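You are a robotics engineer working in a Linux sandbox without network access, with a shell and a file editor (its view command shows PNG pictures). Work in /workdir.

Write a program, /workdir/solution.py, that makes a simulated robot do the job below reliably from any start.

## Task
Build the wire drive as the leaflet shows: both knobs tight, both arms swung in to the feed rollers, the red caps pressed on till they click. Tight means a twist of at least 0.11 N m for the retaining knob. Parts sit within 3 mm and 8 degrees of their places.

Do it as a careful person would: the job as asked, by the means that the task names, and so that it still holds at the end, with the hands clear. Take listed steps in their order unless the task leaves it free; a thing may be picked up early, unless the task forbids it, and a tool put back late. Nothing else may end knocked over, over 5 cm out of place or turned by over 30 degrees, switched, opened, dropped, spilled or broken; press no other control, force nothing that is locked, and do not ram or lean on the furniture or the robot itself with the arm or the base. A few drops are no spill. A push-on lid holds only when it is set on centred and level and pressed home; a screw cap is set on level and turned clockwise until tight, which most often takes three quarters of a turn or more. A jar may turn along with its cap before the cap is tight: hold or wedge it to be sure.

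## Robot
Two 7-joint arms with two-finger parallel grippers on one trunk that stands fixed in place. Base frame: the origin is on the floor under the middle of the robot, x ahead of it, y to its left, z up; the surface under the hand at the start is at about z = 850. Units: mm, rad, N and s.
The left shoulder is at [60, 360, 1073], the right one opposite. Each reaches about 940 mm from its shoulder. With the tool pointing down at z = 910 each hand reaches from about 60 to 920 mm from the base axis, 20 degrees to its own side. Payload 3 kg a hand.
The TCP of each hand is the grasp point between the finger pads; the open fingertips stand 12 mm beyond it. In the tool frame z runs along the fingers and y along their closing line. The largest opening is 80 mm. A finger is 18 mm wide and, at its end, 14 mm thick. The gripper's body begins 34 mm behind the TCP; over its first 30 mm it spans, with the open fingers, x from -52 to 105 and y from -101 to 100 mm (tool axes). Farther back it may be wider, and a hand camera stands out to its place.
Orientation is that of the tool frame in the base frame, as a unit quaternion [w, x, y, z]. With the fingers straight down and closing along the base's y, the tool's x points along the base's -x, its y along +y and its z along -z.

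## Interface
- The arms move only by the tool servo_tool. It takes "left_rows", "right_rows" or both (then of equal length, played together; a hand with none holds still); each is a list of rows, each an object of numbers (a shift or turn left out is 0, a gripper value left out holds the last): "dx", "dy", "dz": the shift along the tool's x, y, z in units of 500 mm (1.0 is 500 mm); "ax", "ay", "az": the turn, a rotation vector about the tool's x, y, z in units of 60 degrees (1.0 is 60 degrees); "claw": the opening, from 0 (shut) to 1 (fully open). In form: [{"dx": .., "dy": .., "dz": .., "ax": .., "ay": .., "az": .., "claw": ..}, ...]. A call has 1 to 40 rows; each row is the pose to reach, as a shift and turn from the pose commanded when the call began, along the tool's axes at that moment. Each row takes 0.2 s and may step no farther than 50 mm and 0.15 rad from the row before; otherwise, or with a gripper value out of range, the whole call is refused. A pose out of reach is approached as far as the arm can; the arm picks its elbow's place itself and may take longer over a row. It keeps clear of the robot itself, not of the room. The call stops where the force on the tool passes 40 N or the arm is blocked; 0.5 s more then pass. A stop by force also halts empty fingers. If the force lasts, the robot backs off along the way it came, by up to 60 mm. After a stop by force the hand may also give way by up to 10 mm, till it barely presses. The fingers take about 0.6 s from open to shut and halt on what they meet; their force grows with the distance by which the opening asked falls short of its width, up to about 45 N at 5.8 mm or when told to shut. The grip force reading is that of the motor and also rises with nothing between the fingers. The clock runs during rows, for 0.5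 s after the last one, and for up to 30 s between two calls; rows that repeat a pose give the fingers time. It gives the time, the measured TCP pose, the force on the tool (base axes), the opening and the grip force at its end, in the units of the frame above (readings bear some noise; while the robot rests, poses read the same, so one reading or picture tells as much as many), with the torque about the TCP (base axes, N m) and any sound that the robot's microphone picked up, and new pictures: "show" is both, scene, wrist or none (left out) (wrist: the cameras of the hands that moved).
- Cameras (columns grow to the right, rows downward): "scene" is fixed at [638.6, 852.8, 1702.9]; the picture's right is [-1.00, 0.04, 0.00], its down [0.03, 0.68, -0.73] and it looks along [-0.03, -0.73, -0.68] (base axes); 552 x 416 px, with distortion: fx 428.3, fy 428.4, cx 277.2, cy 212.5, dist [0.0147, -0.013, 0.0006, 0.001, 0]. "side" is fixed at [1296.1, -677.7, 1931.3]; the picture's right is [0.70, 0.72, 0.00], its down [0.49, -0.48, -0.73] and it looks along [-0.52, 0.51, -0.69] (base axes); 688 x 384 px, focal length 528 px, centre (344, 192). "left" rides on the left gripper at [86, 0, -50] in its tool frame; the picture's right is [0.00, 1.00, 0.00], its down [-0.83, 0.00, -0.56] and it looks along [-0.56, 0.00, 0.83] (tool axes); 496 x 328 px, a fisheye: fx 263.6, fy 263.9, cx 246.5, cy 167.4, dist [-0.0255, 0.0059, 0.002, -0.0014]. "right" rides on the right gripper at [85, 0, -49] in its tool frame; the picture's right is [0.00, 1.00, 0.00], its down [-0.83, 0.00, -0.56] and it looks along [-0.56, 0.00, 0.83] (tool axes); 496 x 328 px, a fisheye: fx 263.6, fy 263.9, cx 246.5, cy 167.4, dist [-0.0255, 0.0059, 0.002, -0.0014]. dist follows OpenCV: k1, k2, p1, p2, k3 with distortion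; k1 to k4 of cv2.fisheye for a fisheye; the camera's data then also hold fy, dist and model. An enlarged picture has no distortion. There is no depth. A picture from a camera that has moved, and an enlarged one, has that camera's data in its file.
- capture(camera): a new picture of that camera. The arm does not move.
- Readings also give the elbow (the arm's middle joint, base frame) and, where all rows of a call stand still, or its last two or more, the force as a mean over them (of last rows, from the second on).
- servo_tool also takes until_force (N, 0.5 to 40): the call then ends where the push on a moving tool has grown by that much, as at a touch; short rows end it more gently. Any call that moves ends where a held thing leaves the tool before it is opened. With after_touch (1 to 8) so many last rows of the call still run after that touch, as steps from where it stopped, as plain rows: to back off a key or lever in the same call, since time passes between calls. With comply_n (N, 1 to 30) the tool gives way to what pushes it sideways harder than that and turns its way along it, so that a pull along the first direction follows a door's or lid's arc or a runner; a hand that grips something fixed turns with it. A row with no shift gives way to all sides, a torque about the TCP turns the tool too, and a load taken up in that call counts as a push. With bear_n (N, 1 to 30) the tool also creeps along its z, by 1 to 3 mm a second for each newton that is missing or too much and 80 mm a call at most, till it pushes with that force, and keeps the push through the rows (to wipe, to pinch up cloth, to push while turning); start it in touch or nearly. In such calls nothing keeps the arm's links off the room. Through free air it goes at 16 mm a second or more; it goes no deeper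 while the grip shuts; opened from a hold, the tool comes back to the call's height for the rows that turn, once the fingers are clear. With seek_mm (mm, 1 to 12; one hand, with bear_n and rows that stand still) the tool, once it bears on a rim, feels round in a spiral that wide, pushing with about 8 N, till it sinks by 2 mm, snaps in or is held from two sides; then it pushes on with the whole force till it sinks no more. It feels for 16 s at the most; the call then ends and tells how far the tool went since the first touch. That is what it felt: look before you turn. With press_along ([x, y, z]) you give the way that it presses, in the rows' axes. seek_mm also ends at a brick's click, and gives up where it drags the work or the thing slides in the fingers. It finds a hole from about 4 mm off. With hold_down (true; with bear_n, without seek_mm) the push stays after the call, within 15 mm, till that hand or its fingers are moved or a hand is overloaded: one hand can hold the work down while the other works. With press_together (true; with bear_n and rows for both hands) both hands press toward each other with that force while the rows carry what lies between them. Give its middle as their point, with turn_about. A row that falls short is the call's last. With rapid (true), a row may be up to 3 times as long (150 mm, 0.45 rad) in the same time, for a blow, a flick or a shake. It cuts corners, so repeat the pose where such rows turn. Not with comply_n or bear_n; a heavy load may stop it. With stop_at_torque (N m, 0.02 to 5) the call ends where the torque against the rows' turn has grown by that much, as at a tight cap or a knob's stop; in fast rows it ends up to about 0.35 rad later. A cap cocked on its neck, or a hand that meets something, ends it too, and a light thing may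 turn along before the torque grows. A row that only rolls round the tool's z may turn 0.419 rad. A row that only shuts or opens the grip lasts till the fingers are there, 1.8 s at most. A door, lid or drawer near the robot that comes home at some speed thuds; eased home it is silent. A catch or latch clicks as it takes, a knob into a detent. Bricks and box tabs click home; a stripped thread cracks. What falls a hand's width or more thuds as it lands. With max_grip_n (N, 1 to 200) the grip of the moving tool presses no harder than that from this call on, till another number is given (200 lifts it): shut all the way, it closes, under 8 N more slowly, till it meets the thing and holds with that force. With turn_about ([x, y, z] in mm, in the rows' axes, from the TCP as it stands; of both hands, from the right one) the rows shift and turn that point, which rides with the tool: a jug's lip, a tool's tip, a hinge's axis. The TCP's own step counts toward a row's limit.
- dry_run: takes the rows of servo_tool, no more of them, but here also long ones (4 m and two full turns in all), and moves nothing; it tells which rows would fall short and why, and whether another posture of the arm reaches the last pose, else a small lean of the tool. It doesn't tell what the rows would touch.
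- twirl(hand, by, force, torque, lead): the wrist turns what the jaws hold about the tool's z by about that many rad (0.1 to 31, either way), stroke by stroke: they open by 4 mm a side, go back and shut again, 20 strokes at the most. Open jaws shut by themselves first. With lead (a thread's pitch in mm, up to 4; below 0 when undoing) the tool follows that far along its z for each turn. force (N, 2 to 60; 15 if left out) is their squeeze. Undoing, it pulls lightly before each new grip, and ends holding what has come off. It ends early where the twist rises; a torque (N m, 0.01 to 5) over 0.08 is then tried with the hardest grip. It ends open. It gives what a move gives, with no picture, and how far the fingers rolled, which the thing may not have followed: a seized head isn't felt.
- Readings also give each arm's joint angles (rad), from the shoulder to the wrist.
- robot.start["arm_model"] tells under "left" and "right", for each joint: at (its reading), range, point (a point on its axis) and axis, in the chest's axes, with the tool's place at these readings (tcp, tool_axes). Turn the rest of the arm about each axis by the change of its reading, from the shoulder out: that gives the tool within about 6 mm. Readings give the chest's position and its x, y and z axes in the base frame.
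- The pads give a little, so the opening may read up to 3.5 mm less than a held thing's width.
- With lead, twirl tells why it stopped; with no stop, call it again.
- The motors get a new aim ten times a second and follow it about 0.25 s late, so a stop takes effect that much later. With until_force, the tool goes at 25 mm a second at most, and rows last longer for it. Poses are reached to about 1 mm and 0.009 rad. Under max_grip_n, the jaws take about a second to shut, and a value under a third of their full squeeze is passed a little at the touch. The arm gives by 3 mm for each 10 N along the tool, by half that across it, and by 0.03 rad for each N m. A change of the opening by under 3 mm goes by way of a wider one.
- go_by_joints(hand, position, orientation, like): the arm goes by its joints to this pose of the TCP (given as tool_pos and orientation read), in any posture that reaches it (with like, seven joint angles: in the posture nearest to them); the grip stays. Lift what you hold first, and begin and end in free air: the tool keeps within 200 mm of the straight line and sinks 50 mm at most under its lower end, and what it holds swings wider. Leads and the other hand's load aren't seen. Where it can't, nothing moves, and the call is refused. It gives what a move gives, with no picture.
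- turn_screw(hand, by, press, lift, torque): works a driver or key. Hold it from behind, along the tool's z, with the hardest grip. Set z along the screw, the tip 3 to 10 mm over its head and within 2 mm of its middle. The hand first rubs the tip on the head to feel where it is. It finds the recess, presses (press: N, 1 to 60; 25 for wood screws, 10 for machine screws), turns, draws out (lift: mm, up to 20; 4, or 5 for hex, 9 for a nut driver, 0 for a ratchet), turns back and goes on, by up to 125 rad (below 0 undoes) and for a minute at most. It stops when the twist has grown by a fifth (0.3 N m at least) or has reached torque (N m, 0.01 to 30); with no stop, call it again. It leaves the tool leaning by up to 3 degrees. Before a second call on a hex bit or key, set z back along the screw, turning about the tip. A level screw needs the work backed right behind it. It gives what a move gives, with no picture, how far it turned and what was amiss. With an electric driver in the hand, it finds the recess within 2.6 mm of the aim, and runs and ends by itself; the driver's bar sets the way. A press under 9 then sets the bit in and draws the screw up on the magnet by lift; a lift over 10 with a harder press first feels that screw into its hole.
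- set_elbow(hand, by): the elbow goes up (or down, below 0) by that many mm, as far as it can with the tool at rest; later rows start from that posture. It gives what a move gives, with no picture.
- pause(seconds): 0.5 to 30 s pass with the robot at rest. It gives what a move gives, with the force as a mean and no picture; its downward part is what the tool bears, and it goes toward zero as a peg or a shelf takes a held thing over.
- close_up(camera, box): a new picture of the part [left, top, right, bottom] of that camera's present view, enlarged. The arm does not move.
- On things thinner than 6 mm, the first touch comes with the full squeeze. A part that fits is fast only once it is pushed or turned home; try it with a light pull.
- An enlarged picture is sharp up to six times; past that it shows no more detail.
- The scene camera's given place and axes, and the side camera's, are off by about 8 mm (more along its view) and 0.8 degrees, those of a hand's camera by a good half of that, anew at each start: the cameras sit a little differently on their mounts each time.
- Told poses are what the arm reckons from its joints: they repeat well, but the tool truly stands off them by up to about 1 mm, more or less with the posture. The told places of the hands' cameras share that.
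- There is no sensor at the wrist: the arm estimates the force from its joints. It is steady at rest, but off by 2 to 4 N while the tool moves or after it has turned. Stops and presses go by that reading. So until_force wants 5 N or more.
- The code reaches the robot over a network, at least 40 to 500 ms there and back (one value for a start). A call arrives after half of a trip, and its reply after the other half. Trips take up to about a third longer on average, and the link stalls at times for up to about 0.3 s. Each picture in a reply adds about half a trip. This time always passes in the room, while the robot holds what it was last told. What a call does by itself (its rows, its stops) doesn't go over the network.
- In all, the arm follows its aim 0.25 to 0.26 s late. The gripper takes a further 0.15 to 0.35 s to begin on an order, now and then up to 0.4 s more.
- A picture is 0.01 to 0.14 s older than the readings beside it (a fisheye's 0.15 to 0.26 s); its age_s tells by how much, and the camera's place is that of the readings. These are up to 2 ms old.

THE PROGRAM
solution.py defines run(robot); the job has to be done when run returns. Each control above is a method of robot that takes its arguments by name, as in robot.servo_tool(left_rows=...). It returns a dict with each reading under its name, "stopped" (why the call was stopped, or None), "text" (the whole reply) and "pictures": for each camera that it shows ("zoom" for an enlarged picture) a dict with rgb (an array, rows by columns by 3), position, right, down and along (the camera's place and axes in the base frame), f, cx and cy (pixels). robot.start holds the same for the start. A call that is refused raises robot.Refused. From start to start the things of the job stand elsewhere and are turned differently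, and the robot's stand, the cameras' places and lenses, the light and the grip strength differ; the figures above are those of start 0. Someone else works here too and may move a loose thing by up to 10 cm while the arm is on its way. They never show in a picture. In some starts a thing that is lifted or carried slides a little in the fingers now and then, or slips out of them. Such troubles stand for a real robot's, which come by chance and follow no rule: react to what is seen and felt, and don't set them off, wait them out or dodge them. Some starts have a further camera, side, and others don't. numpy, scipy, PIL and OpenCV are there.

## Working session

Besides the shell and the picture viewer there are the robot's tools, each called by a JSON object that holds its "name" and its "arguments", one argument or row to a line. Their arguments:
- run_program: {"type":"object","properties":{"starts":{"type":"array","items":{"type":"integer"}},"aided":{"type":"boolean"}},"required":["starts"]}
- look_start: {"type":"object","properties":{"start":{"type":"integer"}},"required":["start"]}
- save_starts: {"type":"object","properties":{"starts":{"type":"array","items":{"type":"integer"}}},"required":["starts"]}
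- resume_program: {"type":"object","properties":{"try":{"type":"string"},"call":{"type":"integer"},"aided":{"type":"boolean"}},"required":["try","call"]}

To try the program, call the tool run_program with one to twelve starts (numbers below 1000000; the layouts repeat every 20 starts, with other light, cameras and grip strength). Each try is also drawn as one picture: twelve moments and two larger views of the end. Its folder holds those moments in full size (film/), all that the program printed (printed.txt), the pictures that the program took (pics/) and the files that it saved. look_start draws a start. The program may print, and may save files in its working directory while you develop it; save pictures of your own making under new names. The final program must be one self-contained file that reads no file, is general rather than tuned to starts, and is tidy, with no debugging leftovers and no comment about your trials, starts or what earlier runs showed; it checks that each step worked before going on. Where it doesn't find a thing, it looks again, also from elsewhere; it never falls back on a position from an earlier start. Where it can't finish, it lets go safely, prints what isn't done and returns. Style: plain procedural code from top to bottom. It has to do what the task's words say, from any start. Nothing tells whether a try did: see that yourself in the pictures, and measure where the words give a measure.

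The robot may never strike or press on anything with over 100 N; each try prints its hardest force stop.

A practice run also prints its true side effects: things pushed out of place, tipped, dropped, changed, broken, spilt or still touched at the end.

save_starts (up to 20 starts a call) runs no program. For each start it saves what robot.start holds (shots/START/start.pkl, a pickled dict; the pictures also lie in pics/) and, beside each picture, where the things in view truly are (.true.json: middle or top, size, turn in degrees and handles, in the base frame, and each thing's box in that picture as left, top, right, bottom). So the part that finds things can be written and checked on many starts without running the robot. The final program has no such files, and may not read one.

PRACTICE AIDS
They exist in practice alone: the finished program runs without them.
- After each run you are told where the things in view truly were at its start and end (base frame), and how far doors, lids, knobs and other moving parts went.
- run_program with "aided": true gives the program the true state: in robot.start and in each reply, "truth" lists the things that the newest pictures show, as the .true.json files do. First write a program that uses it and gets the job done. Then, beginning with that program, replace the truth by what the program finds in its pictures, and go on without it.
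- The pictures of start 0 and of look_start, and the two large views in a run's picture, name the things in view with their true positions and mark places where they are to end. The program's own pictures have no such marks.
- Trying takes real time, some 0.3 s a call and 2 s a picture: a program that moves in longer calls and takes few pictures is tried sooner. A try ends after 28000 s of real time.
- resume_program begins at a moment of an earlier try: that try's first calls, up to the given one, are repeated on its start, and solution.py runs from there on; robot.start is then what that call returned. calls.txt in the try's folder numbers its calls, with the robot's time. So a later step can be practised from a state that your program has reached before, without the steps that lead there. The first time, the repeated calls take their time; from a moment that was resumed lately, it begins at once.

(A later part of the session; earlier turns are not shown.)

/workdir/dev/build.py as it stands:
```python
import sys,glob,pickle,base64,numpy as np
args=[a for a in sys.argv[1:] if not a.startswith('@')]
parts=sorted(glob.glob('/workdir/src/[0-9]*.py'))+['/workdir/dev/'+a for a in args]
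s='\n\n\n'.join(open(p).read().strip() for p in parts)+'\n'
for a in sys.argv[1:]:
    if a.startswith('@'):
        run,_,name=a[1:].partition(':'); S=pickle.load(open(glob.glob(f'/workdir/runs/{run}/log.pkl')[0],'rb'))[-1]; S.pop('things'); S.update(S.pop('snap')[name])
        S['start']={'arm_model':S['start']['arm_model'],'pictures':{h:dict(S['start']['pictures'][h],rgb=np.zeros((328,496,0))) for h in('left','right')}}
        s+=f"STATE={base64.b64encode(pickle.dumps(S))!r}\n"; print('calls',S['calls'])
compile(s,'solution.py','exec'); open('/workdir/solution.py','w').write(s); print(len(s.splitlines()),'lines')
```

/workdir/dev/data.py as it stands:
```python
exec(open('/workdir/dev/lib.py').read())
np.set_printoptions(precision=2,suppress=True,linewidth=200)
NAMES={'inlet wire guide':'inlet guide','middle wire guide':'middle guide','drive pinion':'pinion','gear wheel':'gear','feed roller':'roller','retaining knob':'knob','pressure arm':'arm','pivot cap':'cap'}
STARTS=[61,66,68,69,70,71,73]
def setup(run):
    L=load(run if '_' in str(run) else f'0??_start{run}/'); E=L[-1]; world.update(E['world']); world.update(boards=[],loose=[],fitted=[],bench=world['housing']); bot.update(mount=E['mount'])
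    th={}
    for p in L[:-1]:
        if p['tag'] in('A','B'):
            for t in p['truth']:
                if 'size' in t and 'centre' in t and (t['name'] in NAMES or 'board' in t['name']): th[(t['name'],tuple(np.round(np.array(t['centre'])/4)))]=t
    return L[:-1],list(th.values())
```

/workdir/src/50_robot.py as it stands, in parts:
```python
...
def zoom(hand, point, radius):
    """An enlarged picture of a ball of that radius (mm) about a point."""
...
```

{"name": "run_program", "arguments": {
  "starts": [122,123,124,127,131,133,136,138,139]
}}

```text
start 122: the program ran to its end; ended at 1356 s after 587 calls; force stops 0; side effects: none; picture: runs/029_start122/film.png
truly, at the start (base frame, mm): middle wire guide middle [589.0, -465.0, 865.0], turned 161.0 degrees; inlet wire guide middle [704.0, 265.0, 881.0], turned 23.0 degrees; drive pinion middle [495.0, 256.0, 870.0], turned 102.0 degrees; gear wheel middle [587.0, 134.0, 855.0], turned 118.0 degrees; feed roller middle [646.0, -426.0, 872.0], turned -85.0 degrees; pressure arm middle [520.0, 162.0, 877.0], turned -116.0 degrees; gear wheel middle [482.0, -14.0, 855.0], turned 172.0 degrees; feed roller middle [589.0, -243.0, 872.0], turned -98.0 degrees; pressure arm middle [621.0, -333.0, 878.0], turned 83.0 degrees; retaining knob middle [508.0, -124.0, 859.0], turned -164.0 degrees; pivot cap middle [716.0, 188.0, 874.0], turned -104.0 degrees; retaining knob middle [529.0, -245.0, 875.0], turned -34.0 degrees; pivot cap middle [563.0, -194.0, 858.0], turned -180.0 degrees; roller board middle [581.0, -332.0, 858.0], turned -91.0 degrees; wire drive housing middle [625.0, -40.0, 890.0], turned -90.0 degrees; steel test strip middle [580.0, -590.0, 853.0], turned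 -87.0 degrees
truly, at the end (base frame, mm): middle wire guide middle [611.0, -33.0, 915.0], turned -90.0 degrees; inlet wire guide middle [611.0, 46.0, 915.0], turned -90.0 degrees; drive pinion middle [575.0, -33.0, 910.0], turned -68.0 degrees; gear wheel middle [592.0, 3.0, 905.0], turned -44.0 degrees; feed roller middle [592.0, -69.0, 916.0], turned -100.0 degrees; pressure arm middle [640.0, 23.0, 912.0], turned -117.0 degrees; gear wheel middle [592.0, -69.0, 905.0], turned 107.0 degrees; feed roller middle [592.0, 3.0, 916.0], turned -120.0 degrees; pressure arm middle [640.0, -89.0, 912.0], turned 117.0 degrees; retaining knob middle [592.0, 3.0, 931.0], turned -162.0 degrees; pivot cap middle [653.0, 49.0, 931.0], turned -115.0 degrees; retaining knob middle [592.0, -69.0, 931.0], turned -28.0 degrees; pivot cap middle [654.0, -115.0, 931.0], turned 81.0 degrees; emergency stop knob middle [390.0, 584.0, 932.0], slid to 0.0 (shut 0.0, open 7.0); axis far button middle [335.0, 662.0, 910.0], slid to -0.0 (shut 0.0, open 4.0); axis home button middle [335.0, 712.0, 910.0], slid to -0.0 (shut 0.0, open 4.0)
truly, parts that move: emergency stop knob slides from 0 (shut) to 7 (open) mm: 0 at the start, 0 to 0 on the way, 0 at the end; axis far button slides from 0 (shut) to 4 (open) mm: -0 at the start, -0 to -0 on the way, -0 at the end; axis carriage slides from 0 (shut) to 1300 (open) mm: 0 at the start, 0 to 0 on the way, 0 at the end; axis home button slides from 0 (shut) to 4 (open) mm: -0 at the start, -0 to -0 on the way, -0 at the end
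middle guide: the middle guide is no longer where it was
The wire drive is built.

start 123: the program ran to its end; ended at 1625 s after 718 calls; force stops 0; side effects: none; picture: runs/029_start123/film.png
truly, at the start (base frame, mm): middle wire guide middle [491.0, -142.0, 865.0], turned -76.0 degrees; inlet wire guide middle [508.0, 161.0, 865.0], turned 56.0 degrees; drive pinion middle [700.0, 351.0, 876.0], turned -76.0 degrees; gear wheel middle [607.0, 192.0, 855.0], turned -149.0 degrees; feed roller middle [550.0, -306.0, 872.0], turned -41.0 degrees; pressure arm middle [609.0, 449.0, 871.0], turned -74.0 degrees; gear wheel middle [712.0, 242.0, 871.0], turned 166.0 degrees; feed roller middle [606.0, -375.0, 872.0], turned -173.0 degrees; pressure arm middle [708.0, -262.0, 878.0], turned -93.0 degrees; retaining knob middle [711.0, -153.0, 859.0], turned -142.0 degrees; pivot cap middle [467.0, 189.0, 858.0], turned -131.0 degrees; retaining knob middle [545.0, -432.0, 859.0], turned -3.0 degrees; pivot cap middle [569.0, -257.0, 874.0], turned 83.0 degrees; gear board middle [628.0, 323.0, 858.0], turned -89.0 degrees; wire drive housing middle [625.0, 10.0, 890.0], turned -90.0 degrees; roller board middle [620.0, -298.0, 858.0], turned -93.0 degrees
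truly, at the end (base frame, mm): middle wire guide middle [612.0, 17.0, 915.0], turned 90.0 degrees; inlet wire guide middle [612.0, 96.0, 915.0], turned -90.0 degrees; drive pinion middle [576.0, 17.0, 910.0], turned -61.0 degrees; gear wheel middle [593.0, 53.0, 905.0], turned -144.0 degrees; feed roller middle [593.0, 53.0, 916.0], turned -63.0 degrees; pressure arm middle [640.0, 73.0, 912.0], turned -119.0 degrees; gear wheel middle [593.0, -19.0, 905.0], turned 144.0 degrees; feed roller middle [593.0, -19.0, 916.0], turned 159.0 degrees; pressure arm middle [640.0, -39.0, 912.0], turned 117.0 degrees; retaining knob middle [593.0, 53.0, 931.0], turned -150.0 degrees; pivot cap middle [654.0, 99.0, 931.0], turned 99.0 degrees; retaining knob middle [593.0, -19.0, 931.0], turned 178.0 degrees; pivot cap middle [654.0, -65.0, 931.0], turned 102.0 degrees; emergency stop knob middle [390.0, 633.0, 932.0], slid to 0.0 (shut 0.0, open 7.0); axis far button middle [335.0, 712.0, 910.0], slid to -0.0 (shut 0.0, open 4.0); steel test strip middle [580.0, -540.0, 853.0], turned -87.0 degrees
truly, parts that move: emergency stop knob slides from 0 (shut) to 7 (open) mm: 0 at the start, 0 to 0 on the way, 0 at the end; axis far button slides from 0 (shut) to 4 (open) mm: -0 at the start, -0 to -0 on the way, -0 at the end; axis carriage slides from 0 (shut) to 1300 (open) mm: 0 at the start, 0 to 0 on the way, 0 at the end
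inlet guide: the inlet guide is no longer where it was
The wire drive is built.

start 124: the program ran to its end; ended at 1394 s after 669 calls; force stops 0; side effects: none; picture: runs/029_start124/film.png
truly, at the start (base frame, mm): middle wire guide middle [479.0, -108.0, 865.0], turned -156.0 degrees; inlet wire guide middle [562.0, 461.0, 881.0], turned 148.0 degrees; drive pinion middle [521.0, 265.0, 876.0], turned -162.0 degrees; gear wheel middle [614.0, 297.0, 871.0], turned 169.0 degrees; feed roller middle [594.0, -367.0, 856.0], turned -130.0 degrees; pressure arm middle [645.0, 412.0, 878.0], turned -67.0 degrees; gear wheel middle [489.0, 482.0, 863.0], turned -173.0 degrees; feed roller middle [572.0, -236.0, 872.0], turned 98.0 degrees; pressure arm middle [444.0, -276.0, 875.0], turned -178.0 degrees; retaining knob middle [438.0, -192.0, 862.0], turned 29.0 degrees; pivot cap middle [460.0, 196.0, 858.0], turned 40.0 degrees; retaining knob middle [658.0, -110.0, 859.0], turned -106.0 degrees; pivot cap middle [658.0, -279.0, 874.0], turned 166.0 degrees; gear board middle [608.0, 368.0, 858.0], turned -87.0 degrees; roller board middle [583.0, -245.0, 858.0], turned -89.0 degrees; wire drive housing middle [575.0, 60.0, 890.0], turned -90.0 degrees
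truly, at the end (base frame, mm): middle wire guide middle [562.0, 67.0, 915.0], turned 90.0 degrees; inlet wire guide middle [562.0, 146.0, 915.0], turned -90.0 degrees; drive pinion middle [525.0, 67.0, 910.0], turned -147.0 degrees; gear wheel middle [543.0, 103.0, 905.0], turned 136.0 degrees; feed roller middle [542.0, 31.0, 916.0], turned -117.0 degrees; pressure arm middle [590.0, 123.0, 912.0], turned -117.0 degrees; gear wheel middle [543.0, 31.0, 905.0], turned 30.0 degrees; feed roller middle [543.0, 103.0, 916.0], turned -160.0 degrees; pressure arm middle [590.0, 12.0, 912.0], turned 118.0 degrees; retaining knob middle [543.0, 31.0, 931.0], turned -133.0 degrees; pivot cap middle [603.0, 149.0, 931.0], turned 18.0 degrees; retaining knob middle [542.0, 103.0, 931.0], turned -28.0 degrees; pivot cap middle [604.0, -15.0, 931.0], turned -169.0 degrees; emergency stop knob middle [340.0, 683.0, 932.0], slid to 0.0 (shut 0.0, open 7.0); axis far button middle [285.0, 762.0, 910.0], slid to -0.0 (shut 0.0, open 4.0); axis home button middle [285.0, 812.0, 910.0], slid to -0.0 (shut 0.0, open 4.0)
truly, parts that move: emergency stop knob slides from 0 (shut) to 7 (open) mm: 0 at the start, 0 to 0 on the way, 0 at the end; axis far button slides from 0 (shut) to 4 (open) mm: -0 at the start, -0 to -0 on the way, -0 at the end; axis home button slides from 0 (shut) to 4 (open) mm: -0 at the start, -0 to -0 on the way, -0 at the end; axis carriage slides from 0 (shut) to 1300 (open) mm: 0 at the start, 0 to 0 on the way, 0 at the end
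The wire drive is built.

start 127: the program ran to its end; ended at 1705 s after 793 calls; force stops 0; side effects: none; picture: runs/029_start127/film.png
truly, at the start (base frame, mm): middle wire guide middle [577.0, -308.0, 881.0], turned 34.0 degrees; inlet wire guide middle [447.0, 432.0, 869.0], turned -135.0 degrees; drive pinion middle [659.0, 185.0, 860.0], turned -29.0 degrees; gear wheel middle [679.0, 415.0, 865.0], turned -57.0 degrees; feed roller middle [525.0, -260.0, 872.0], turned -77.0 degrees; pressure arm middle [707.0, 303.0, 878.0], turned 169.0 degrees; gear wheel middle [529.0, 288.0, 871.0], turned 128.0 degrees; feed roller middle [512.0, -330.0, 867.0], turned 126.0 degrees; pressure arm middle [713.0, -309.0, 878.0], turned 133.0 degrees; retaining knob middle [720.0, -171.0, 859.0], turned 158.0 degrees; pivot cap middle [511.0, 186.0, 858.0], turned 112.0 degrees; retaining knob middle [642.0, -300.0, 875.0], turned 80.0 degrees; pivot cap middle [678.0, -379.0, 874.0], turned -133.0 degrees; roller board middle [650.0, -321.0, 858.0], turned -91.0 degrees; wire drive housing middle [625.0, 10.0, 890.0], turned -90.0 degrees; gear board middle [615.0, 309.0, 858.0], turned -94.0 degrees
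truly, at the end (base frame, mm): middle wire guide middle [611.0, 17.0, 915.0], turned 90.0 degrees; inlet wire guide middle [612.0, 96.0, 915.0], turned -90.0 degrees; drive pinion middle [576.0, 17.0, 910.0], turned 26.0 degrees; gear wheel middle [592.0, -19.0, 905.0], turned -43.0 degrees; feed roller middle [593.0, 53.0, 916.0], turned -117.0 degrees; pressure arm middle [640.0, 73.0, 912.0], turned -117.0 degrees; gear wheel middle [593.0, 53.0, 905.0], turned 98.0 degrees; feed roller middle [593.0, -19.0, 916.0], turned -133.0 degrees; pressure arm middle [640.0, -39.0, 912.0], turned 117.0 degrees; retaining knob middle [592.0, 53.0, 931.0], turned 177.0 degrees; pivot cap middle [654.0, 99.0, 931.0], turned -155.0 degrees; retaining knob middle [592.0, -19.0, 931.0], turned 117.0 degrees; pivot cap middle [653.0, -65.0, 931.0], turned -104.0 degrees; emergency stop knob middle [390.0, 633.0, 932.0], slid to 0.0 (shut 0.0, open 7.0); steel test strip middle [580.0, -540.0, 853.0], turned -87.0 degrees
truly, parts that move: emergency stop knob slides from 0 (shut) to 7 (open) mm: 0 at the start, 0 to 0 on the way, 0 at the end; axis carriage slides from 0 (shut) to 1300 (open) mm: 0 at the start, 0 to 0 on the way, 0 at the end
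inlet guide: stopped in row 7 (left hand): the held thing left the tool; the commanded pose is now the measured one
The wire drive is built.

start 131: the program ran to its end; ended at 1444 s after 707 calls; force stops 0; side effects: none; picture: runs/029_start131/film.png
truly, at the start (base frame, mm): middle wire guide middle [772.0, -531.0, 858.0], turned 146.0 degrees; inlet wire guide middle [655.0, 84.0, 863.0], turned 167.0 degrees; drive pinion middle [610.0, 94.0, 860.0], turned 126.0 degrees; gear wheel middle [700.0, 339.0, 855.0], turned 39.0 degrees; feed roller middle [553.0, -381.0, 872.0], turned -174.0 degrees; pressure arm middle [671.0, 188.0, 878.0], turned -174.0 degrees; gear wheel middle [555.0, 15.0, 855.0], turned 83.0 degrees; feed roller middle [705.0, -458.0, 872.0], turned 80.0 degrees; pressure arm middle [736.0, -277.0, 870.0], turned 24.0 degrees; retaining knob middle [544.0, -223.0, 859.0], turned 12.0 degrees; pivot cap middle [671.0, 239.0, 874.0], turned 119.0 degrees; retaining knob middle [520.0, -472.0, 864.0], turned 95.0 degrees; pivot cap middle [664.0, -343.0, 874.0], turned -72.0 degrees; gear board middle [681.0, 217.0, 858.0], turned -93.0 degrees; wire drive housing middle [675.0, -90.0, 890.0], turned -90.0 degrees; roller board middle [675.0, -395.0, 858.0], turned -90.0 degrees
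truly, at the end (base frame, mm): middle wire guide middle [661.0, -83.0, 915.0], turned 88.0 degrees; inlet wire guide middle [661.0, -4.0, 915.0], turned -90.0 degrees; drive pinion middle [625.0, -83.0, 910.0], turned 31.0 degrees; gear wheel middle [642.0, -119.0, 905.0], turned 36.0 degrees; feed roller middle [642.0, -47.0, 916.0], turned 167.0 degrees; pressure arm middle [690.0, -27.0, 912.0], turned -117.0 degrees; gear wheel middle [642.0, -47.0, 905.0], turned 7.0 degrees; feed roller middle [642.0, -119.0, 916.0], turned 61.0 degrees; pressure arm middle [689.0, -139.0, 912.0], turned 118.0 degrees; retaining knob middle [642.0, -47.0, 931.0], turned 24.0 degrees; pivot cap middle [703.0, -1.0, 931.0], turned 128.0 degrees; retaining knob middle [642.0, -119.0, 931.0], turned -1.0 degrees; pivot cap middle [703.0, -165.0, 931.0], turned -56.0 degrees; emergency stop knob middle [440.0, 533.0, 932.0], slid to 0.0 (shut 0.0, open 7.0)
truly, parts that move: emergency stop knob slides from 0 (shut) to 7 (open) mm: 0 at the start, 0 to 0 on the way, 0 at the end; axis carriage slides from 0 (shut) to 1300 (open) mm: 0 at the start, 0 to 0 on the way, 0 at the end
The wire drive is built.

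start 133: the program ran to its end; ended at 1544 s after 739 calls; force stops 0; side effects: none; picture: runs/029_start133/film.png
truly, at the start (base frame, mm): middle wire guide middle [659.0, -232.0, 881.0], turned 58.0 degrees; inlet wire guide middle [570.0, 243.0, 881.0], turned -154.0 degrees; drive pinion middle [483.0, 110.0, 860.0], turned -107.0 degrees; gear wheel middle [669.0, 212.0, 867.0], turned -125.0 degrees; feed roller middle [647.0, -334.0, 872.0], turned -15.0 degrees; pressure arm middle [665.0, 388.0, 878.0], turned 48.0 degrees; gear wheel middle [586.0, 311.0, 871.0], turned -161.0 degrees; feed roller middle [600.0, -151.0, 856.0], turned -5.0 degrees; pressure arm middle [720.0, -423.0, 871.0], turned 125.0 degrees; retaining knob middle [484.0, -65.0, 859.0], turned 6.0 degrees; pivot cap middle [479.0, 412.0, 860.0], turned 174.0 degrees; retaining knob middle [657.0, -446.0, 859.0], turned -80.0 degrees; pivot cap middle [654.0, -148.0, 858.0], turned 116.0 degrees; roller board middle [625.0, -295.0, 858.0], turned -90.0 degrees; gear board middle [598.0, 309.0, 858.0], turned -81.0 degrees; wire drive housing middle [625.0, 10.0, 890.0], turned -90.0 degrees
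truly, at the end (base frame, mm): middle wire guide middle [612.0, 17.0, 915.0], turned 89.0 degrees; inlet wire guide middle [612.0, 96.0, 915.0], turned -90.0 degrees; drive pinion middle [575.0, 17.0, 910.0], turned -69.0 degrees; gear wheel middle [593.0, 53.0, 905.0], turned 70.0 degrees; feed roller middle [592.0, -19.0, 916.0], turned -44.0 degrees; pressure arm middle [640.0, 73.0, 912.0], turned -118.0 degrees; gear wheel middle [593.0, -19.0, 905.0], turned 172.0 degrees; feed roller middle [593.0, 53.0, 916.0], turned 6.0 degrees; pressure arm middle [640.0, -39.0, 912.0], turned 118.0 degrees; retaining knob middle [593.0, 53.0, 931.0], turned 30.0 degrees; pivot cap middle [654.0, 99.0, 931.0], turned -91.0 degrees; retaining knob middle [593.0, -19.0, 931.0], turned 101.0 degrees; pivot cap middle [654.0, -65.0, 931.0], turned 1.0 degrees; emergency stop knob middle [390.0, 634.0, 932.0], slid to 0.0 (shut 0.0, open 7.0); axis far button middle [335.0, 712.0, 910.0], slid to -0.0 (shut 0.0, open 4.0); axis home button middle [335.0, 762.0, 910.0], slid to -0.0 (shut 0.0, open 4.0)
truly, parts that move: emergency stop knob slides from 0 (shut) to 7 (open) mm: 0 at the start, 0 to 0 on the way, 0 at the end; axis far button slides from 0 (shut) to 4 (open) mm: -0 at the start, -0 to -0 on the way, -0 at the end; axis home button slides from 0 (shut) to 4 (open) mm: -0 at the start, -0 to -0 on the way, -0 at the end; axis carriage slides from 0 (shut) to 1300 (open) mm: 0 at the start, 0 to 0 on the way, 0 at the end
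The wire drive is built.

start 136: the program ran to its end; ended at 1669 s after 714 calls; force stops 0; side effects: none; picture: runs/029_start136/film.png
truly, at the start (base frame, mm): middle wire guide middle [443.0, -11.0, 865.0], turned 5.0 degrees; inlet wire guide middle [584.0, 442.0, 863.0], turned -1.0 degrees; drive pinion middle [635.0, 345.0, 876.0], turned -76.0 degrees; gear wheel middle [541.0, 350.0, 871.0], turned 74.0 degrees; feed roller middle [454.0, -222.0, 872.0], turned 55.0 degrees; pressure arm middle [644.0, 255.0, 878.0], turned -108.0 degrees; gear wheel middle [552.0, 220.0, 871.0], turned -95.0 degrees; feed roller middle [516.0, -157.0, 864.0], turned -168.0 degrees; pressure arm middle [561.0, -256.0, 878.0], turned -110.0 degrees; retaining knob middle [454.0, -83.0, 859.0], turned -176.0 degrees; pivot cap middle [400.0, 260.0, 858.0], turned 109.0 degrees; retaining knob middle [505.0, -360.0, 875.0], turned -23.0 degrees; pivot cap middle [564.0, -413.0, 858.0], turned 100.0 degrees; gear board middle [572.0, 316.0, 858.0], turned -89.0 degrees; roller board middle [570.0, -281.0, 858.0], turned -95.0 degrees; wire drive housing middle [575.0, 10.0, 890.0], turned -90.0 degrees
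truly, at the end (base frame, mm): middle wire guide middle [562.0, 17.0, 915.0], turned -91.0 degrees; inlet wire guide middle [561.0, 96.0, 915.0], turned -90.0 degrees; drive pinion middle [525.0, 17.0, 910.0], turned -66.0 degrees; gear wheel middle [543.0, -19.0, 905.0], turned 44.0 degrees; feed roller middle [542.0, -19.0, 916.0], turned 14.0 degrees; pressure arm middle [590.0, 73.0, 912.0], turned -117.0 degrees; gear wheel middle [543.0, 53.0, 905.0], turned -115.0 degrees; feed roller middle [543.0, 53.0, 916.0], turned -156.0 degrees; pressure arm middle [589.0, -39.0, 912.0], turned 118.0 degrees; retaining knob middle [543.0, 53.0, 931.0], turned 118.0 degrees; pivot cap middle [604.0, 99.0, 931.0], turned 103.0 degrees; retaining knob middle [542.0, -19.0, 931.0], turned 19.0 degrees; pivot cap middle [603.0, -65.0, 931.0], turned 138.0 degrees; emergency stop knob middle [340.0, 634.0, 932.0], slid to 0.0 (shut 0.0, open 7.0); axis far button middle [285.0, 712.0, 910.0], slid to -0.0 (shut 0.0, open 4.0); axis home button middle [285.0, 762.0, 910.0], slid to -0.0 (shut 0.0, open 4.0)
truly, parts that move: axis home button slides from 0 (shut) to 4 (open) mm: -0 at the start, -0 to -0 on the way, -0 at the end; axis carriage slides from 0 (shut) to 1300 (open) mm: 0 at the start, 0 to 0 on the way, 0 at the end; emergency stop knob slides from 0 (shut) to 7 (open) mm: 0 at the start, 0 to 0 on the way, 0 at the end; axis far button slides from 0 (shut) to 4 (open) mm: -0 at the start, -0 to -0 on the way, -0 at the end
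pinion: the pinion is no longer where it was
The wire drive is built.

start 138: the program ran to its end; ended at 1520 s after 866 calls; force stops 0; side effects: none; picture: runs/029_start138/film.png
truly, at the start (base frame, mm): middle wire guide middle [762.0, -208.0, 865.0], turned -118.0 degrees; inlet wire guide middle [500.0, 250.0, 869.0], turned -143.0 degrees; drive pinion middle [666.0, 266.0, 876.0], turned 165.0 degrees; gear wheel middle [719.0, 146.0, 863.0], turned 99.0 degrees; feed roller middle [622.0, -401.0, 872.0], turned -7.0 degrees; pressure arm middle [744.0, 307.0, 878.0], turned -90.0 degrees; gear wheel middle [639.0, 370.0, 868.0], turned -174.0 degrees; feed roller middle [712.0, -269.0, 872.0], turned 75.0 degrees; pressure arm middle [557.0, -250.0, 878.0], turned -106.0 degrees; retaining knob middle [678.0, -207.0, 859.0], turned -74.0 degrees; pivot cap middle [551.0, 132.0, 858.0], turned 13.0 degrees; retaining knob middle [628.0, -464.0, 859.0], turned 52.0 degrees; pivot cap middle [739.0, -466.0, 858.0], turned -164.0 degrees; gear board middle [675.0, 265.0, 858.0], turned -90.0 degrees; wire drive housing middle [675.0, -40.0, 890.0], turned -90.0 degrees; roller board middle [663.0, -344.0, 858.0], turned -90.0 degrees
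truly, at the end (base frame, mm): middle wire guide middle [662.0, -33.0, 915.0], turned -90.0 degrees; inlet wire guide middle [662.0, 46.0, 915.0], turned -90.0 degrees; drive pinion middle [626.0, -33.0, 910.0], turned -176.0 degrees; gear wheel middle [644.0, 3.0, 905.0], turned 115.0 degrees; feed roller middle [643.0, -69.0, 916.0], turned -35.0 degrees; pressure arm middle [691.0, 22.0, 912.0], turned -117.0 degrees; gear wheel middle [643.0, -69.0, 905.0], turned -12.0 degrees; feed roller middle [643.0, 3.0, 916.0], turned 43.0 degrees; pressure arm middle [690.0, -90.0, 912.0], turned 118.0 degrees; retaining knob middle [643.0, 3.0, 931.0], turned -25.0 degrees; pivot cap middle [704.0, 49.0, 931.0], turned 29.0 degrees; retaining knob middle [643.0, -69.0, 931.0], turned 118.0 degrees; pivot cap middle [704.0, -115.0, 931.0], turned -110.0 degrees; emergency stop knob middle [440.0, 583.0, 932.0], slid to 0.0 (shut 0.0, open 7.0); axis far button middle [385.0, 662.0, 910.0], slid to -0.0 (shut 0.0, open 4.0)
truly, parts that move: emergency stop knob slides from 0 (shut) to 7 (open) mm: 0 at the start, 0 to 0 on the way, 0 at the end; axis far button slides from 0 (shut) to 4 (open) mm: -0 at the start, -0 to -0 on the way, -0 at the end; axis carriage slides from 0 (shut) to 1300 (open) mm: 0 at the start, 0 to 0 on the way, 0 at the end
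The wire drive is built.

start 139: the program ran to its end; ended at 1436 s after 607 calls; force stops 0; side effects: none; picture: runs/029_start139/film.png
truly, at the start (base frame, mm): middle wire guide middle [587.0, -311.0, 881.0], turned 83.0 degrees; inlet wire guide middle [472.0, 460.0, 881.0], turned 101.0 degrees; drive pinion middle [536.0, 268.0, 876.0], turned -123.0 degrees; gear wheel middle [618.0, 470.0, 868.0], turned 134.0 degrees; feed roller middle [591.0, -183.0, 872.0], turned -135.0 degrees; pressure arm middle [663.0, 250.0, 871.0], turned -158.0 degrees; gear wheel middle [549.0, 374.0, 871.0], turned 39.0 degrees; feed roller middle [503.0, -233.0, 872.0], turned -43.0 degrees; pressure arm middle [668.0, -243.0, 878.0], turned -118.0 degrees; retaining knob middle [618.0, -115.0, 859.0], turned 177.0 degrees; pivot cap middle [434.0, 256.0, 858.0], turned -30.0 degrees; retaining knob middle [449.0, -302.0, 875.0], turned 149.0 degrees; pivot cap middle [539.0, -364.0, 858.0], turned -161.0 degrees; wire drive housing middle [575.0, 60.0, 890.0], turned -90.0 degrees; roller board middle [575.0, -245.0, 858.0], turned -90.0 degrees; gear board middle [575.0, 365.0, 858.0], turned -90.0 degrees
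truly, at the end (base frame, mm): middle wire guide middle [561.0, 67.0, 915.0], turned 91.0 degrees; inlet wire guide middle [562.0, 146.0, 915.0], turned -90.0 degrees; drive pinion middle [526.0, 67.0, 910.0], turned -105.0 degrees; gear wheel middle [543.0, 31.0, 905.0], turned 111.0 degrees; feed roller middle [543.0, 103.0, 916.0], turned -140.0 degrees; pressure arm middle [590.0, 123.0, 912.0], turned -118.0 degrees; gear wheel middle [543.0, 103.0, 905.0], turned -2.0 degrees; feed roller middle [543.0, 31.0, 916.0], turned -80.0 degrees; pressure arm middle [590.0, 11.0, 912.0], turned 118.0 degrees; retaining knob middle [543.0, 103.0, 931.0], turned 102.0 degrees; pivot cap middle [604.0, 149.0, 931.0], turned 27.0 degrees; retaining knob middle [543.0, 31.0, 931.0], turned -178.0 degrees; pivot cap middle [604.0, -15.0, 931.0], turned -80.0 degrees; emergency stop knob middle [340.0, 684.0, 932.0], slid to 0.0 (shut 0.0, open 7.0); axis far button middle [285.0, 762.0, 910.0], slid to -0.0 (shut 0.0, open 4.0); axis home button middle [285.0, 812.0, 910.0], slid to -0.0 (shut 0.0, open 4.0)
truly, parts that move: emergency stop knob slides from 0 (shut) to 7 (open) mm: 0 at the start, 0 to 0 on the way, 0 at the end; axis far button slides from 0 (shut) to 4 (open) mm: -0 at the start, -0 to -0 on the way, -0 at the end; axis home button slides from 0 (shut) to 4 (open) mm: -0 at the start, -0 to -0 on the way, -0 at the end; axis carriage slides from 0 (shut) to 1300 (open) mm: 0 at the start, 0 to 0 on the way, 0 at the end
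first roller: the roller is no longer where it was
The wire drive is built.
```

```bash
cd /workdir && cp -r src bak/src_1620 && python3 dev/build.py && cp solution.py bak/solution_clean_1620.py && grep -h -E "TROUBLE|HEARD|SHORT|LEANT|UNWIND|HOUSING MOVED|^.{0,20}end;" runs/029_*/trace.txt | grep -v "snap" | cut -c1-200
```

```text
1963 lines
[ 151   266s]    take_hold TROUBLE: the middle guide is no longer where it was pics 42..42
[ 155   278s]       UNWIND left [-1.78 -0.63  1.9   1.22  0.53  1.88 -0.31] [ 578.   38. 1201.] -> [ 580.   39. 1203.]
[ 587  1356s] end; real 1612 cpu 137 rss MB 386
[ 120   223s]    take_hold TROUBLE: the inlet guide is no longer where it was pics 33..33
[ 135   257s]       UNWIND left [-0.64 -0.53  1.25  2.47  0.63  0.96  1.12] [423.  96. 985.] -> [424.  96. 916.]
[ 718  1625s] end; real 1805 cpu 158 rss MB 369
[ 557  1214s]       UNWIND left [-1.35 -0.82  2.2   1.48  0.33  0.92 -0.61] [ 449. -276. 1007.] -> [ 449. -276.  934.]
[ 669  1394s] end; real 1732 cpu 128 rss MB 367
[ 180   343s]       UNWIND left [ 1.23  0.6  -1.3   1.99  0.36  1.22 -1.04] [601. 357. 985.] -> [601. 357. 918.]
[ 505   855s]       UNWIND left [-2.45  1.07  2.4   2.23 -0.65  1.81  0.11] [ 353.  561. 1221.] -> [ 350.  560. 1220.]
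[ 793  1705s] end; real 2019 cpu 166 rss MB 403
[ 122   198s]       UNWIND left [-0.56  0.64  1.14  1.89 -0.83  0.89 -2.41] [652.  85. 985.] -> [652.  85. 920.]
[ 498   953s]       UNWIND right [ 0.88  0.2  -1.14  2.15  0.47  0.99  1.18] [ 596. -456.  999.] -> [ 596. -456.  999.]
[ 707  1444s] end; real 1782 cpu 143 rss MB 381
[ 182   289s]       UNWIND left [-0.56 -0.11  1.18  2.36 -0.15  0.84 -1.38] [472.  92. 985.] -> [473.  92. 970.]
[ 543  1195s]       UNWIND left [-0.87  0.47  1.02  1.89 -0.68  1.12 -1.07] [668. 368. 991.] -> [668. 368. 991.]
[ 739  1544s] end; real 1826 cpu 152 rss MB 356
[ 229   444s]    take_hold TROUBLE: the pinion is no longer where it was pics 62..62
[ 361   686s]       UNWIND right [ 0.9   0.46 -1.05  1.93  0.69  1.11  1.07] [ 659. -358.  989.] -> [ 659. -358.  989.]
[ 427   800s]       UNWIND left [-0.18  0.62  1.27  1.95 -0.86  1.21 -0.96] [437. -93. 985.] -> [437. -93. 981.]
[ 517  1291s]       UNWIND left [-0.88  0.63  1.33  1.95 -0.87  1.24 -0.96] [634. 234. 998.] -> [634. 233. 998.]
[ 714  1669s] end; real 1875 cpu 149 rss MB 360
[ 141   235s]       UNWIND left [-1.76 -0.46  1.89  1.93  0.41  1.31 -0.31] [ 592.  224. 1020.] -> [591. 224. 985.]
[ 866  1520s] end; real 1874 cpu 144 rss MB 428
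[ 293   541s]    take_hold TROUBLE: the roller is no longer where it was pics 83..83
[ 607  1436s] end; real 1719 cpu 130 rss MB 365
```

View /workdir/runs/029_start124/film.png

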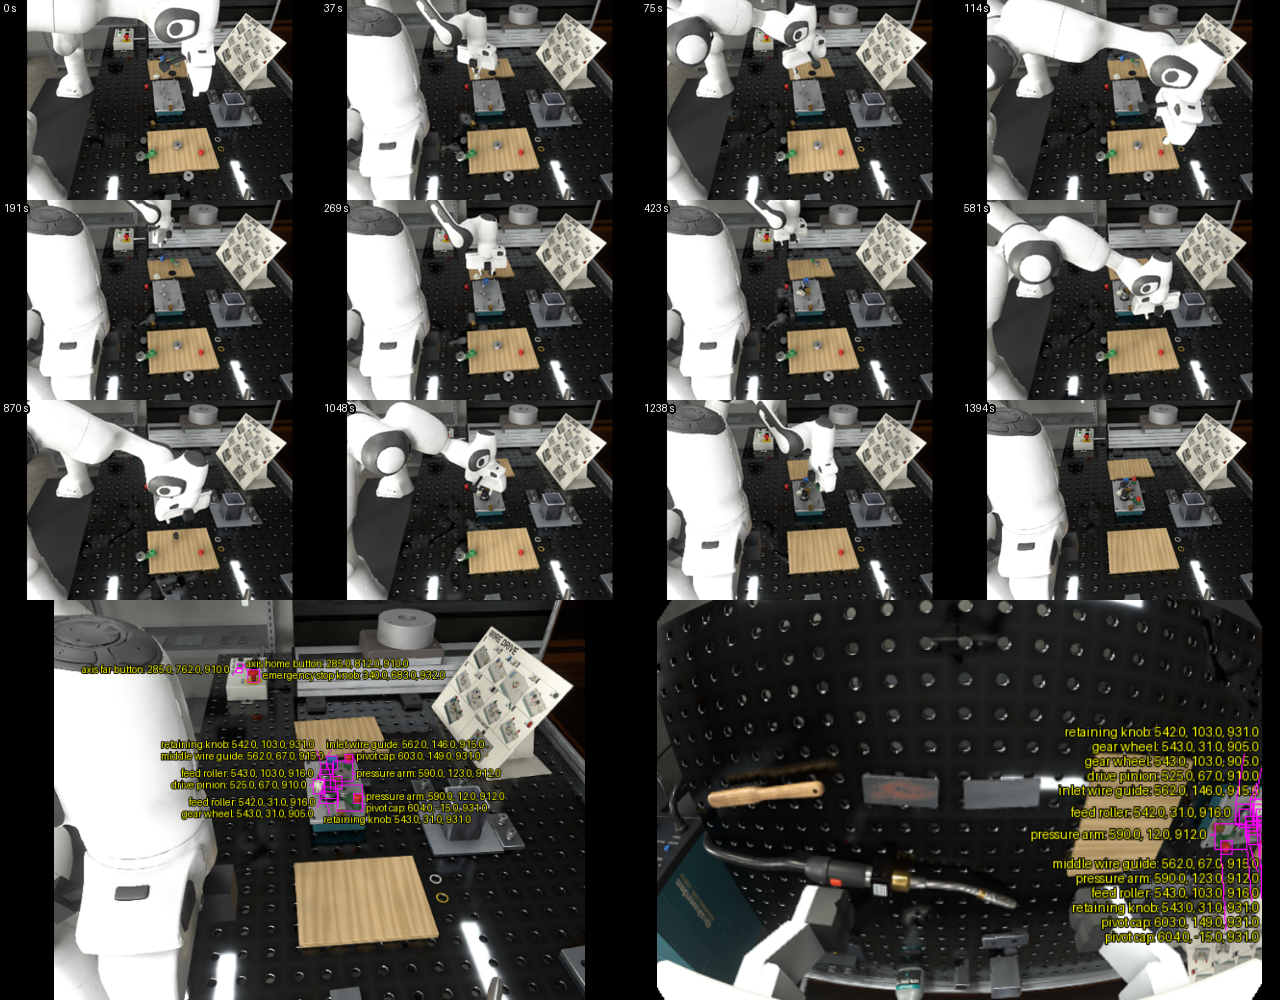

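```bash
cd /workdir && ls runs | head -12; ls runs/001_*/ runs/001_*/pics runs/002_*/pics 2>/dev/null | head -60; ls pics | head
```

```text
002_start0
003_start0
004_start0
005_start0
006_start21
006_start26
006_start31
006_start32
007_start26
007_start32
008_start0
008_start17
runs/002_start0/pics:
000_left.json
000_left.png
000_right.json
000_right.png
000_scene.json
000_scene.png
000_side.json
000_side.png
002_left.json
002_left.png
003_zoom.json
003_zoom.png
004_zoom.json
004_zoom.png
005_zoom.json
005_zoom.png
```

```bash
cd /workdir && python3 - <<'E'
import cv2,glob,numpy as np
for f in sorted(glob.glob('runs/00[23]_start0/pics/*zoom.png')): print(f,cv2.imread(f).shape)
ims=[cv2.imread(f) for f in sorted(glob.glob('runs/002_start0/pics/*zoom.png'))]
ims=[cv2.resize(i,(int(i.shape[1]*330/i.shape[0]),330)) for i in ims]
W=1500; rows=[]; cur=[]
for i in ims:
    if sum(c.shape[1] for c in cur)+i.shape[1]>W: rows.append(cur); cur=[]
    cur.append(i)
rows.append(cur)
cv2.imwrite('m.png',np.vstack([np.pad(np.hstack(r),((0,0),(0,W-sum(c.shape[1] for c in r)),(0,0))) for r in rows]))
E
```

```text
runs/002_start0/pics/003_zoom.png (496, 496, 3)
runs/002_start0/pics/004_zoom.png (417, 552, 3)
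runs/002_start0/pics/005_zoom.png (417, 552, 3)
runs/003_start0/pics/003_zoom.png (496, 496, 3)
runs/003_start0/pics/004_zoom.png (496, 496, 3)
runs/003_start0/pics/005_zoom.png (496, 496, 3)
runs/003_start0/pics/006_zoom.png (496, 496, 3)
runs/003_start0/pics/007_zoom.png (496, 496, 3)
runs/003_start0/pics/008_zoom.png (496, 496, 3)
runs/003_start0/pics/009_zoom.png (496, 496, 3)
runs/003_start0/pics/010_zoom.png (496, 496, 3)
runs/003_start0/pics/011_zoom.png (496, 496, 3)
runs/003_start0/pics/012_zoom.png (496, 496, 3)
runs/003_start0/pics/013_zoom.png (496, 496, 3)
runs/003_start0/pics/014_zoom.png (496, 496, 3)
runs/003_start0/pics/018_zoom.png (496, 496, 3)
```

View /workdir/m.png

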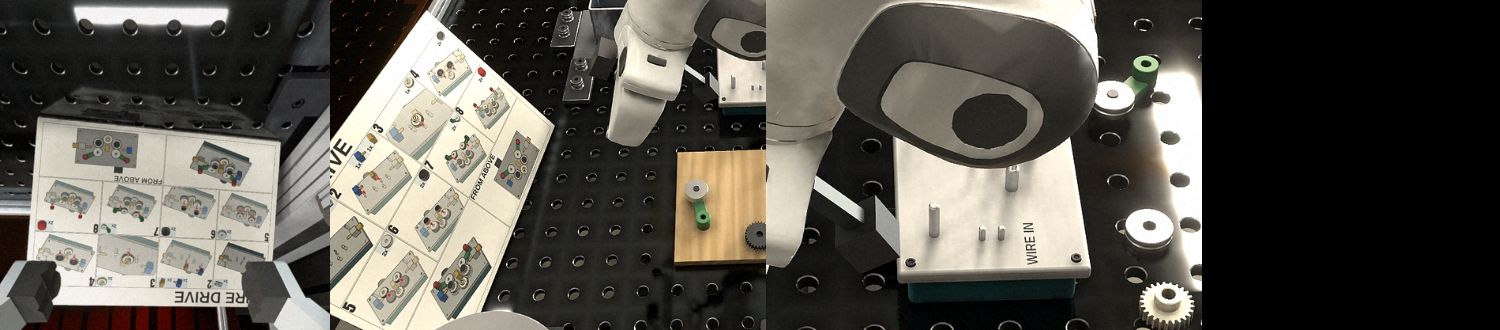

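```bash
cd /workdir && python3 - <<'E'
import cv2,glob,numpy as np
ims=[cv2.resize(cv2.imread(f)[::-1,::-1],(400,400),interpolation=cv2.INTER_AREA) for f in sorted(glob.glob('runs/003_start0/pics/*zoom.png'))[:12]]
cv2.imwrite('m.png',np.vstack([np.hstack(ims[i:i+4]) for i in (0,4,8)]))
E
```

```text
(no output)
```

View /workdir/m.png

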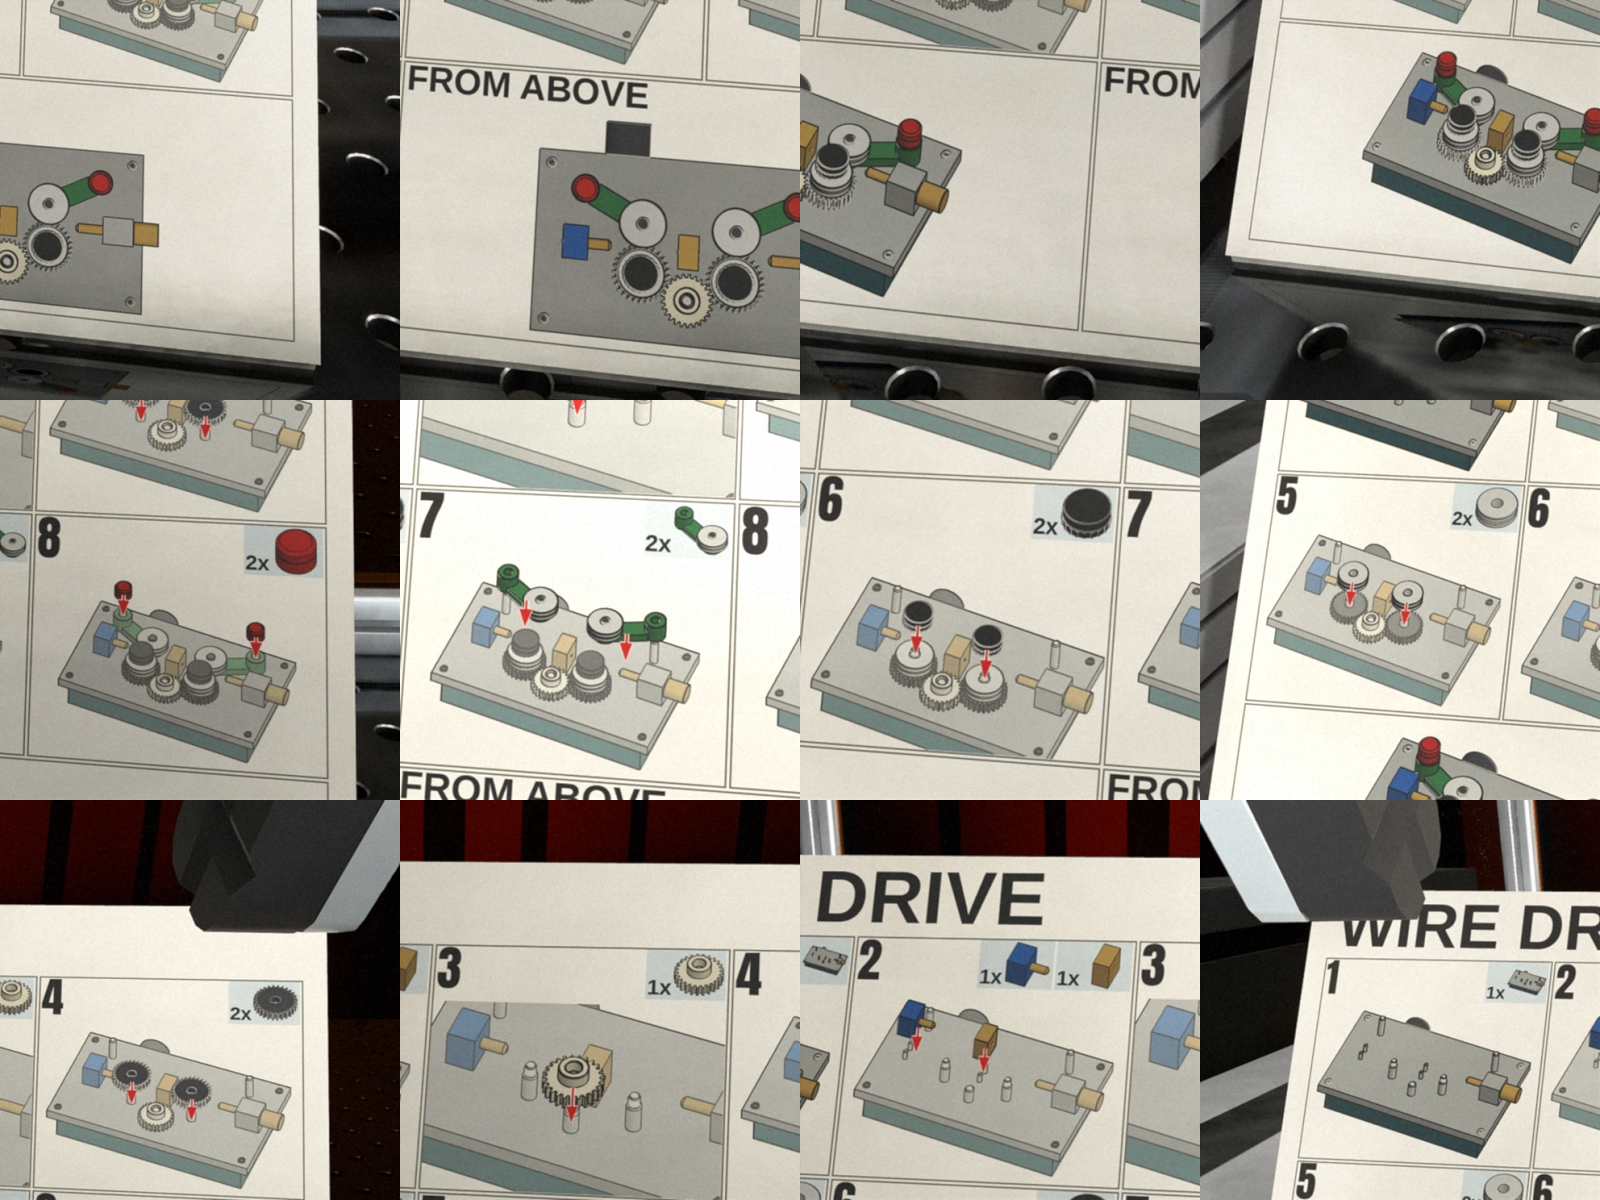

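```bash
cd /workdir && export OMP_NUM_THREADS=1 OPENBLAS_NUM_THREADS=1; cat dev/plan.py | head -30; time timeout 560 python3 dev/plan3.py 60 029_start124 029_start138 2>&1 | cut -c1-190
```

```text
exec(open('/workdir/dev/data.py').read())
cv2.setNumThreads(1)
import os
def settle_flat(kind,T):
    up=T[2,:3]; flats=[[0,0,1],[0,0,-1]]+([unit(up*[1,1,0])] if is_round(kind) else [*np.eye(3)[:2],*-np.eye(3)[:2]])
    f=max(flats,key=lambda f:up@f); fl=lowest(SHAPES[kind]['solids'],T); T=turned(T,swing(T[:3,:3]@f,[0,0,1]),apply(T,SHAPES[kind]['middle']))
    return shifted(T,[0,0,fl-lowest(SHAPES[kind]['solids'],T)])
def one(s):
    L,th=setup(s); E=load(f'0??_start{s}/')[-1]; out=f'== {s}\n'; world['boards']=pickle.load(open(f'/tmp/det{s}.pkl','rb'))[1]; C={}
    class R: start=E['start']
    bot.update(robot=R,reading=dict(E['reading'])); world.update(held=None,failed=[])
    f=f'/tmp/parts{s}.pkl'
    if not os.path.exists(f):
        for p in L:
            if p['tag'].startswith('C '): C.setdefault((p['tag'][2:],tuple(p['point'].round(1))),[]).append(p)
        pickle.dump([settled(examine(k,pics,np.array(c),14),pics) for (k,c),pics in C.items()],open(f,'wb'))
    world['loose']=pickle.load(open(f,'rb'))
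    for site in SITES:
        kind=site['kind']; place=apply(world['housing'],site['seat'][:3,3]*[1,3,1]); t0=time.time()
        part=min((p for p in world['loose'] if p['kind']==kind),key=lambda p:norm(middle_of(p)-place)); o=f" {site['name']:13}"
        try:
          for n in range(5):
            plan=plan_pick(part,site)
            if plan is None: raise Trouble('no grip')
            hand,G,width,opening=plan; g=part['T']@G; forget(part); bot['reading'][hand+'_tool_pos']=g[:3,3]
            h=[h for h in SHAPES[kind]['holds'] if h['width']==width][0]
            o+=f" | t{angle(part['T'][:3,2],[0,0,1]):.0f} {hand[0]} lean{angle(g[:3,2],[0,0,-1])*np.sign(g[2,0]):.0f} w{width}+{opening-width}"
            P=inv(G); seat=way_on(hand,site,P,width) if angle(P[:3,2],[0,0,-1])<3 else None
            if seat is not None:
                o+=f" ON room {room_for(world['housing']@seat@G,width+7,obstacles()):.1f}"; world['fitted'].append(dict(kind=kind,T=world['housing']@site['seat'],merit=np.inf)); break
029_start124 pinion        at [140. -64.] table up [ 0.  0. -1.] yaw -16 | l lean12 ->t180 | r lean36 ->t177 | r lean42 ->t84 | r lean36 ->t6 | r lean0 ok 50s
029_start124 first arm     at [-204.  520.] table up [ 0.  0. -1.] yaw -154 !no grip FAIL 11s
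029_start124: 59 ok
029_start138: 60 ok
real	4m18.434s
user	6m45.227s
sys	0m0.440s
```

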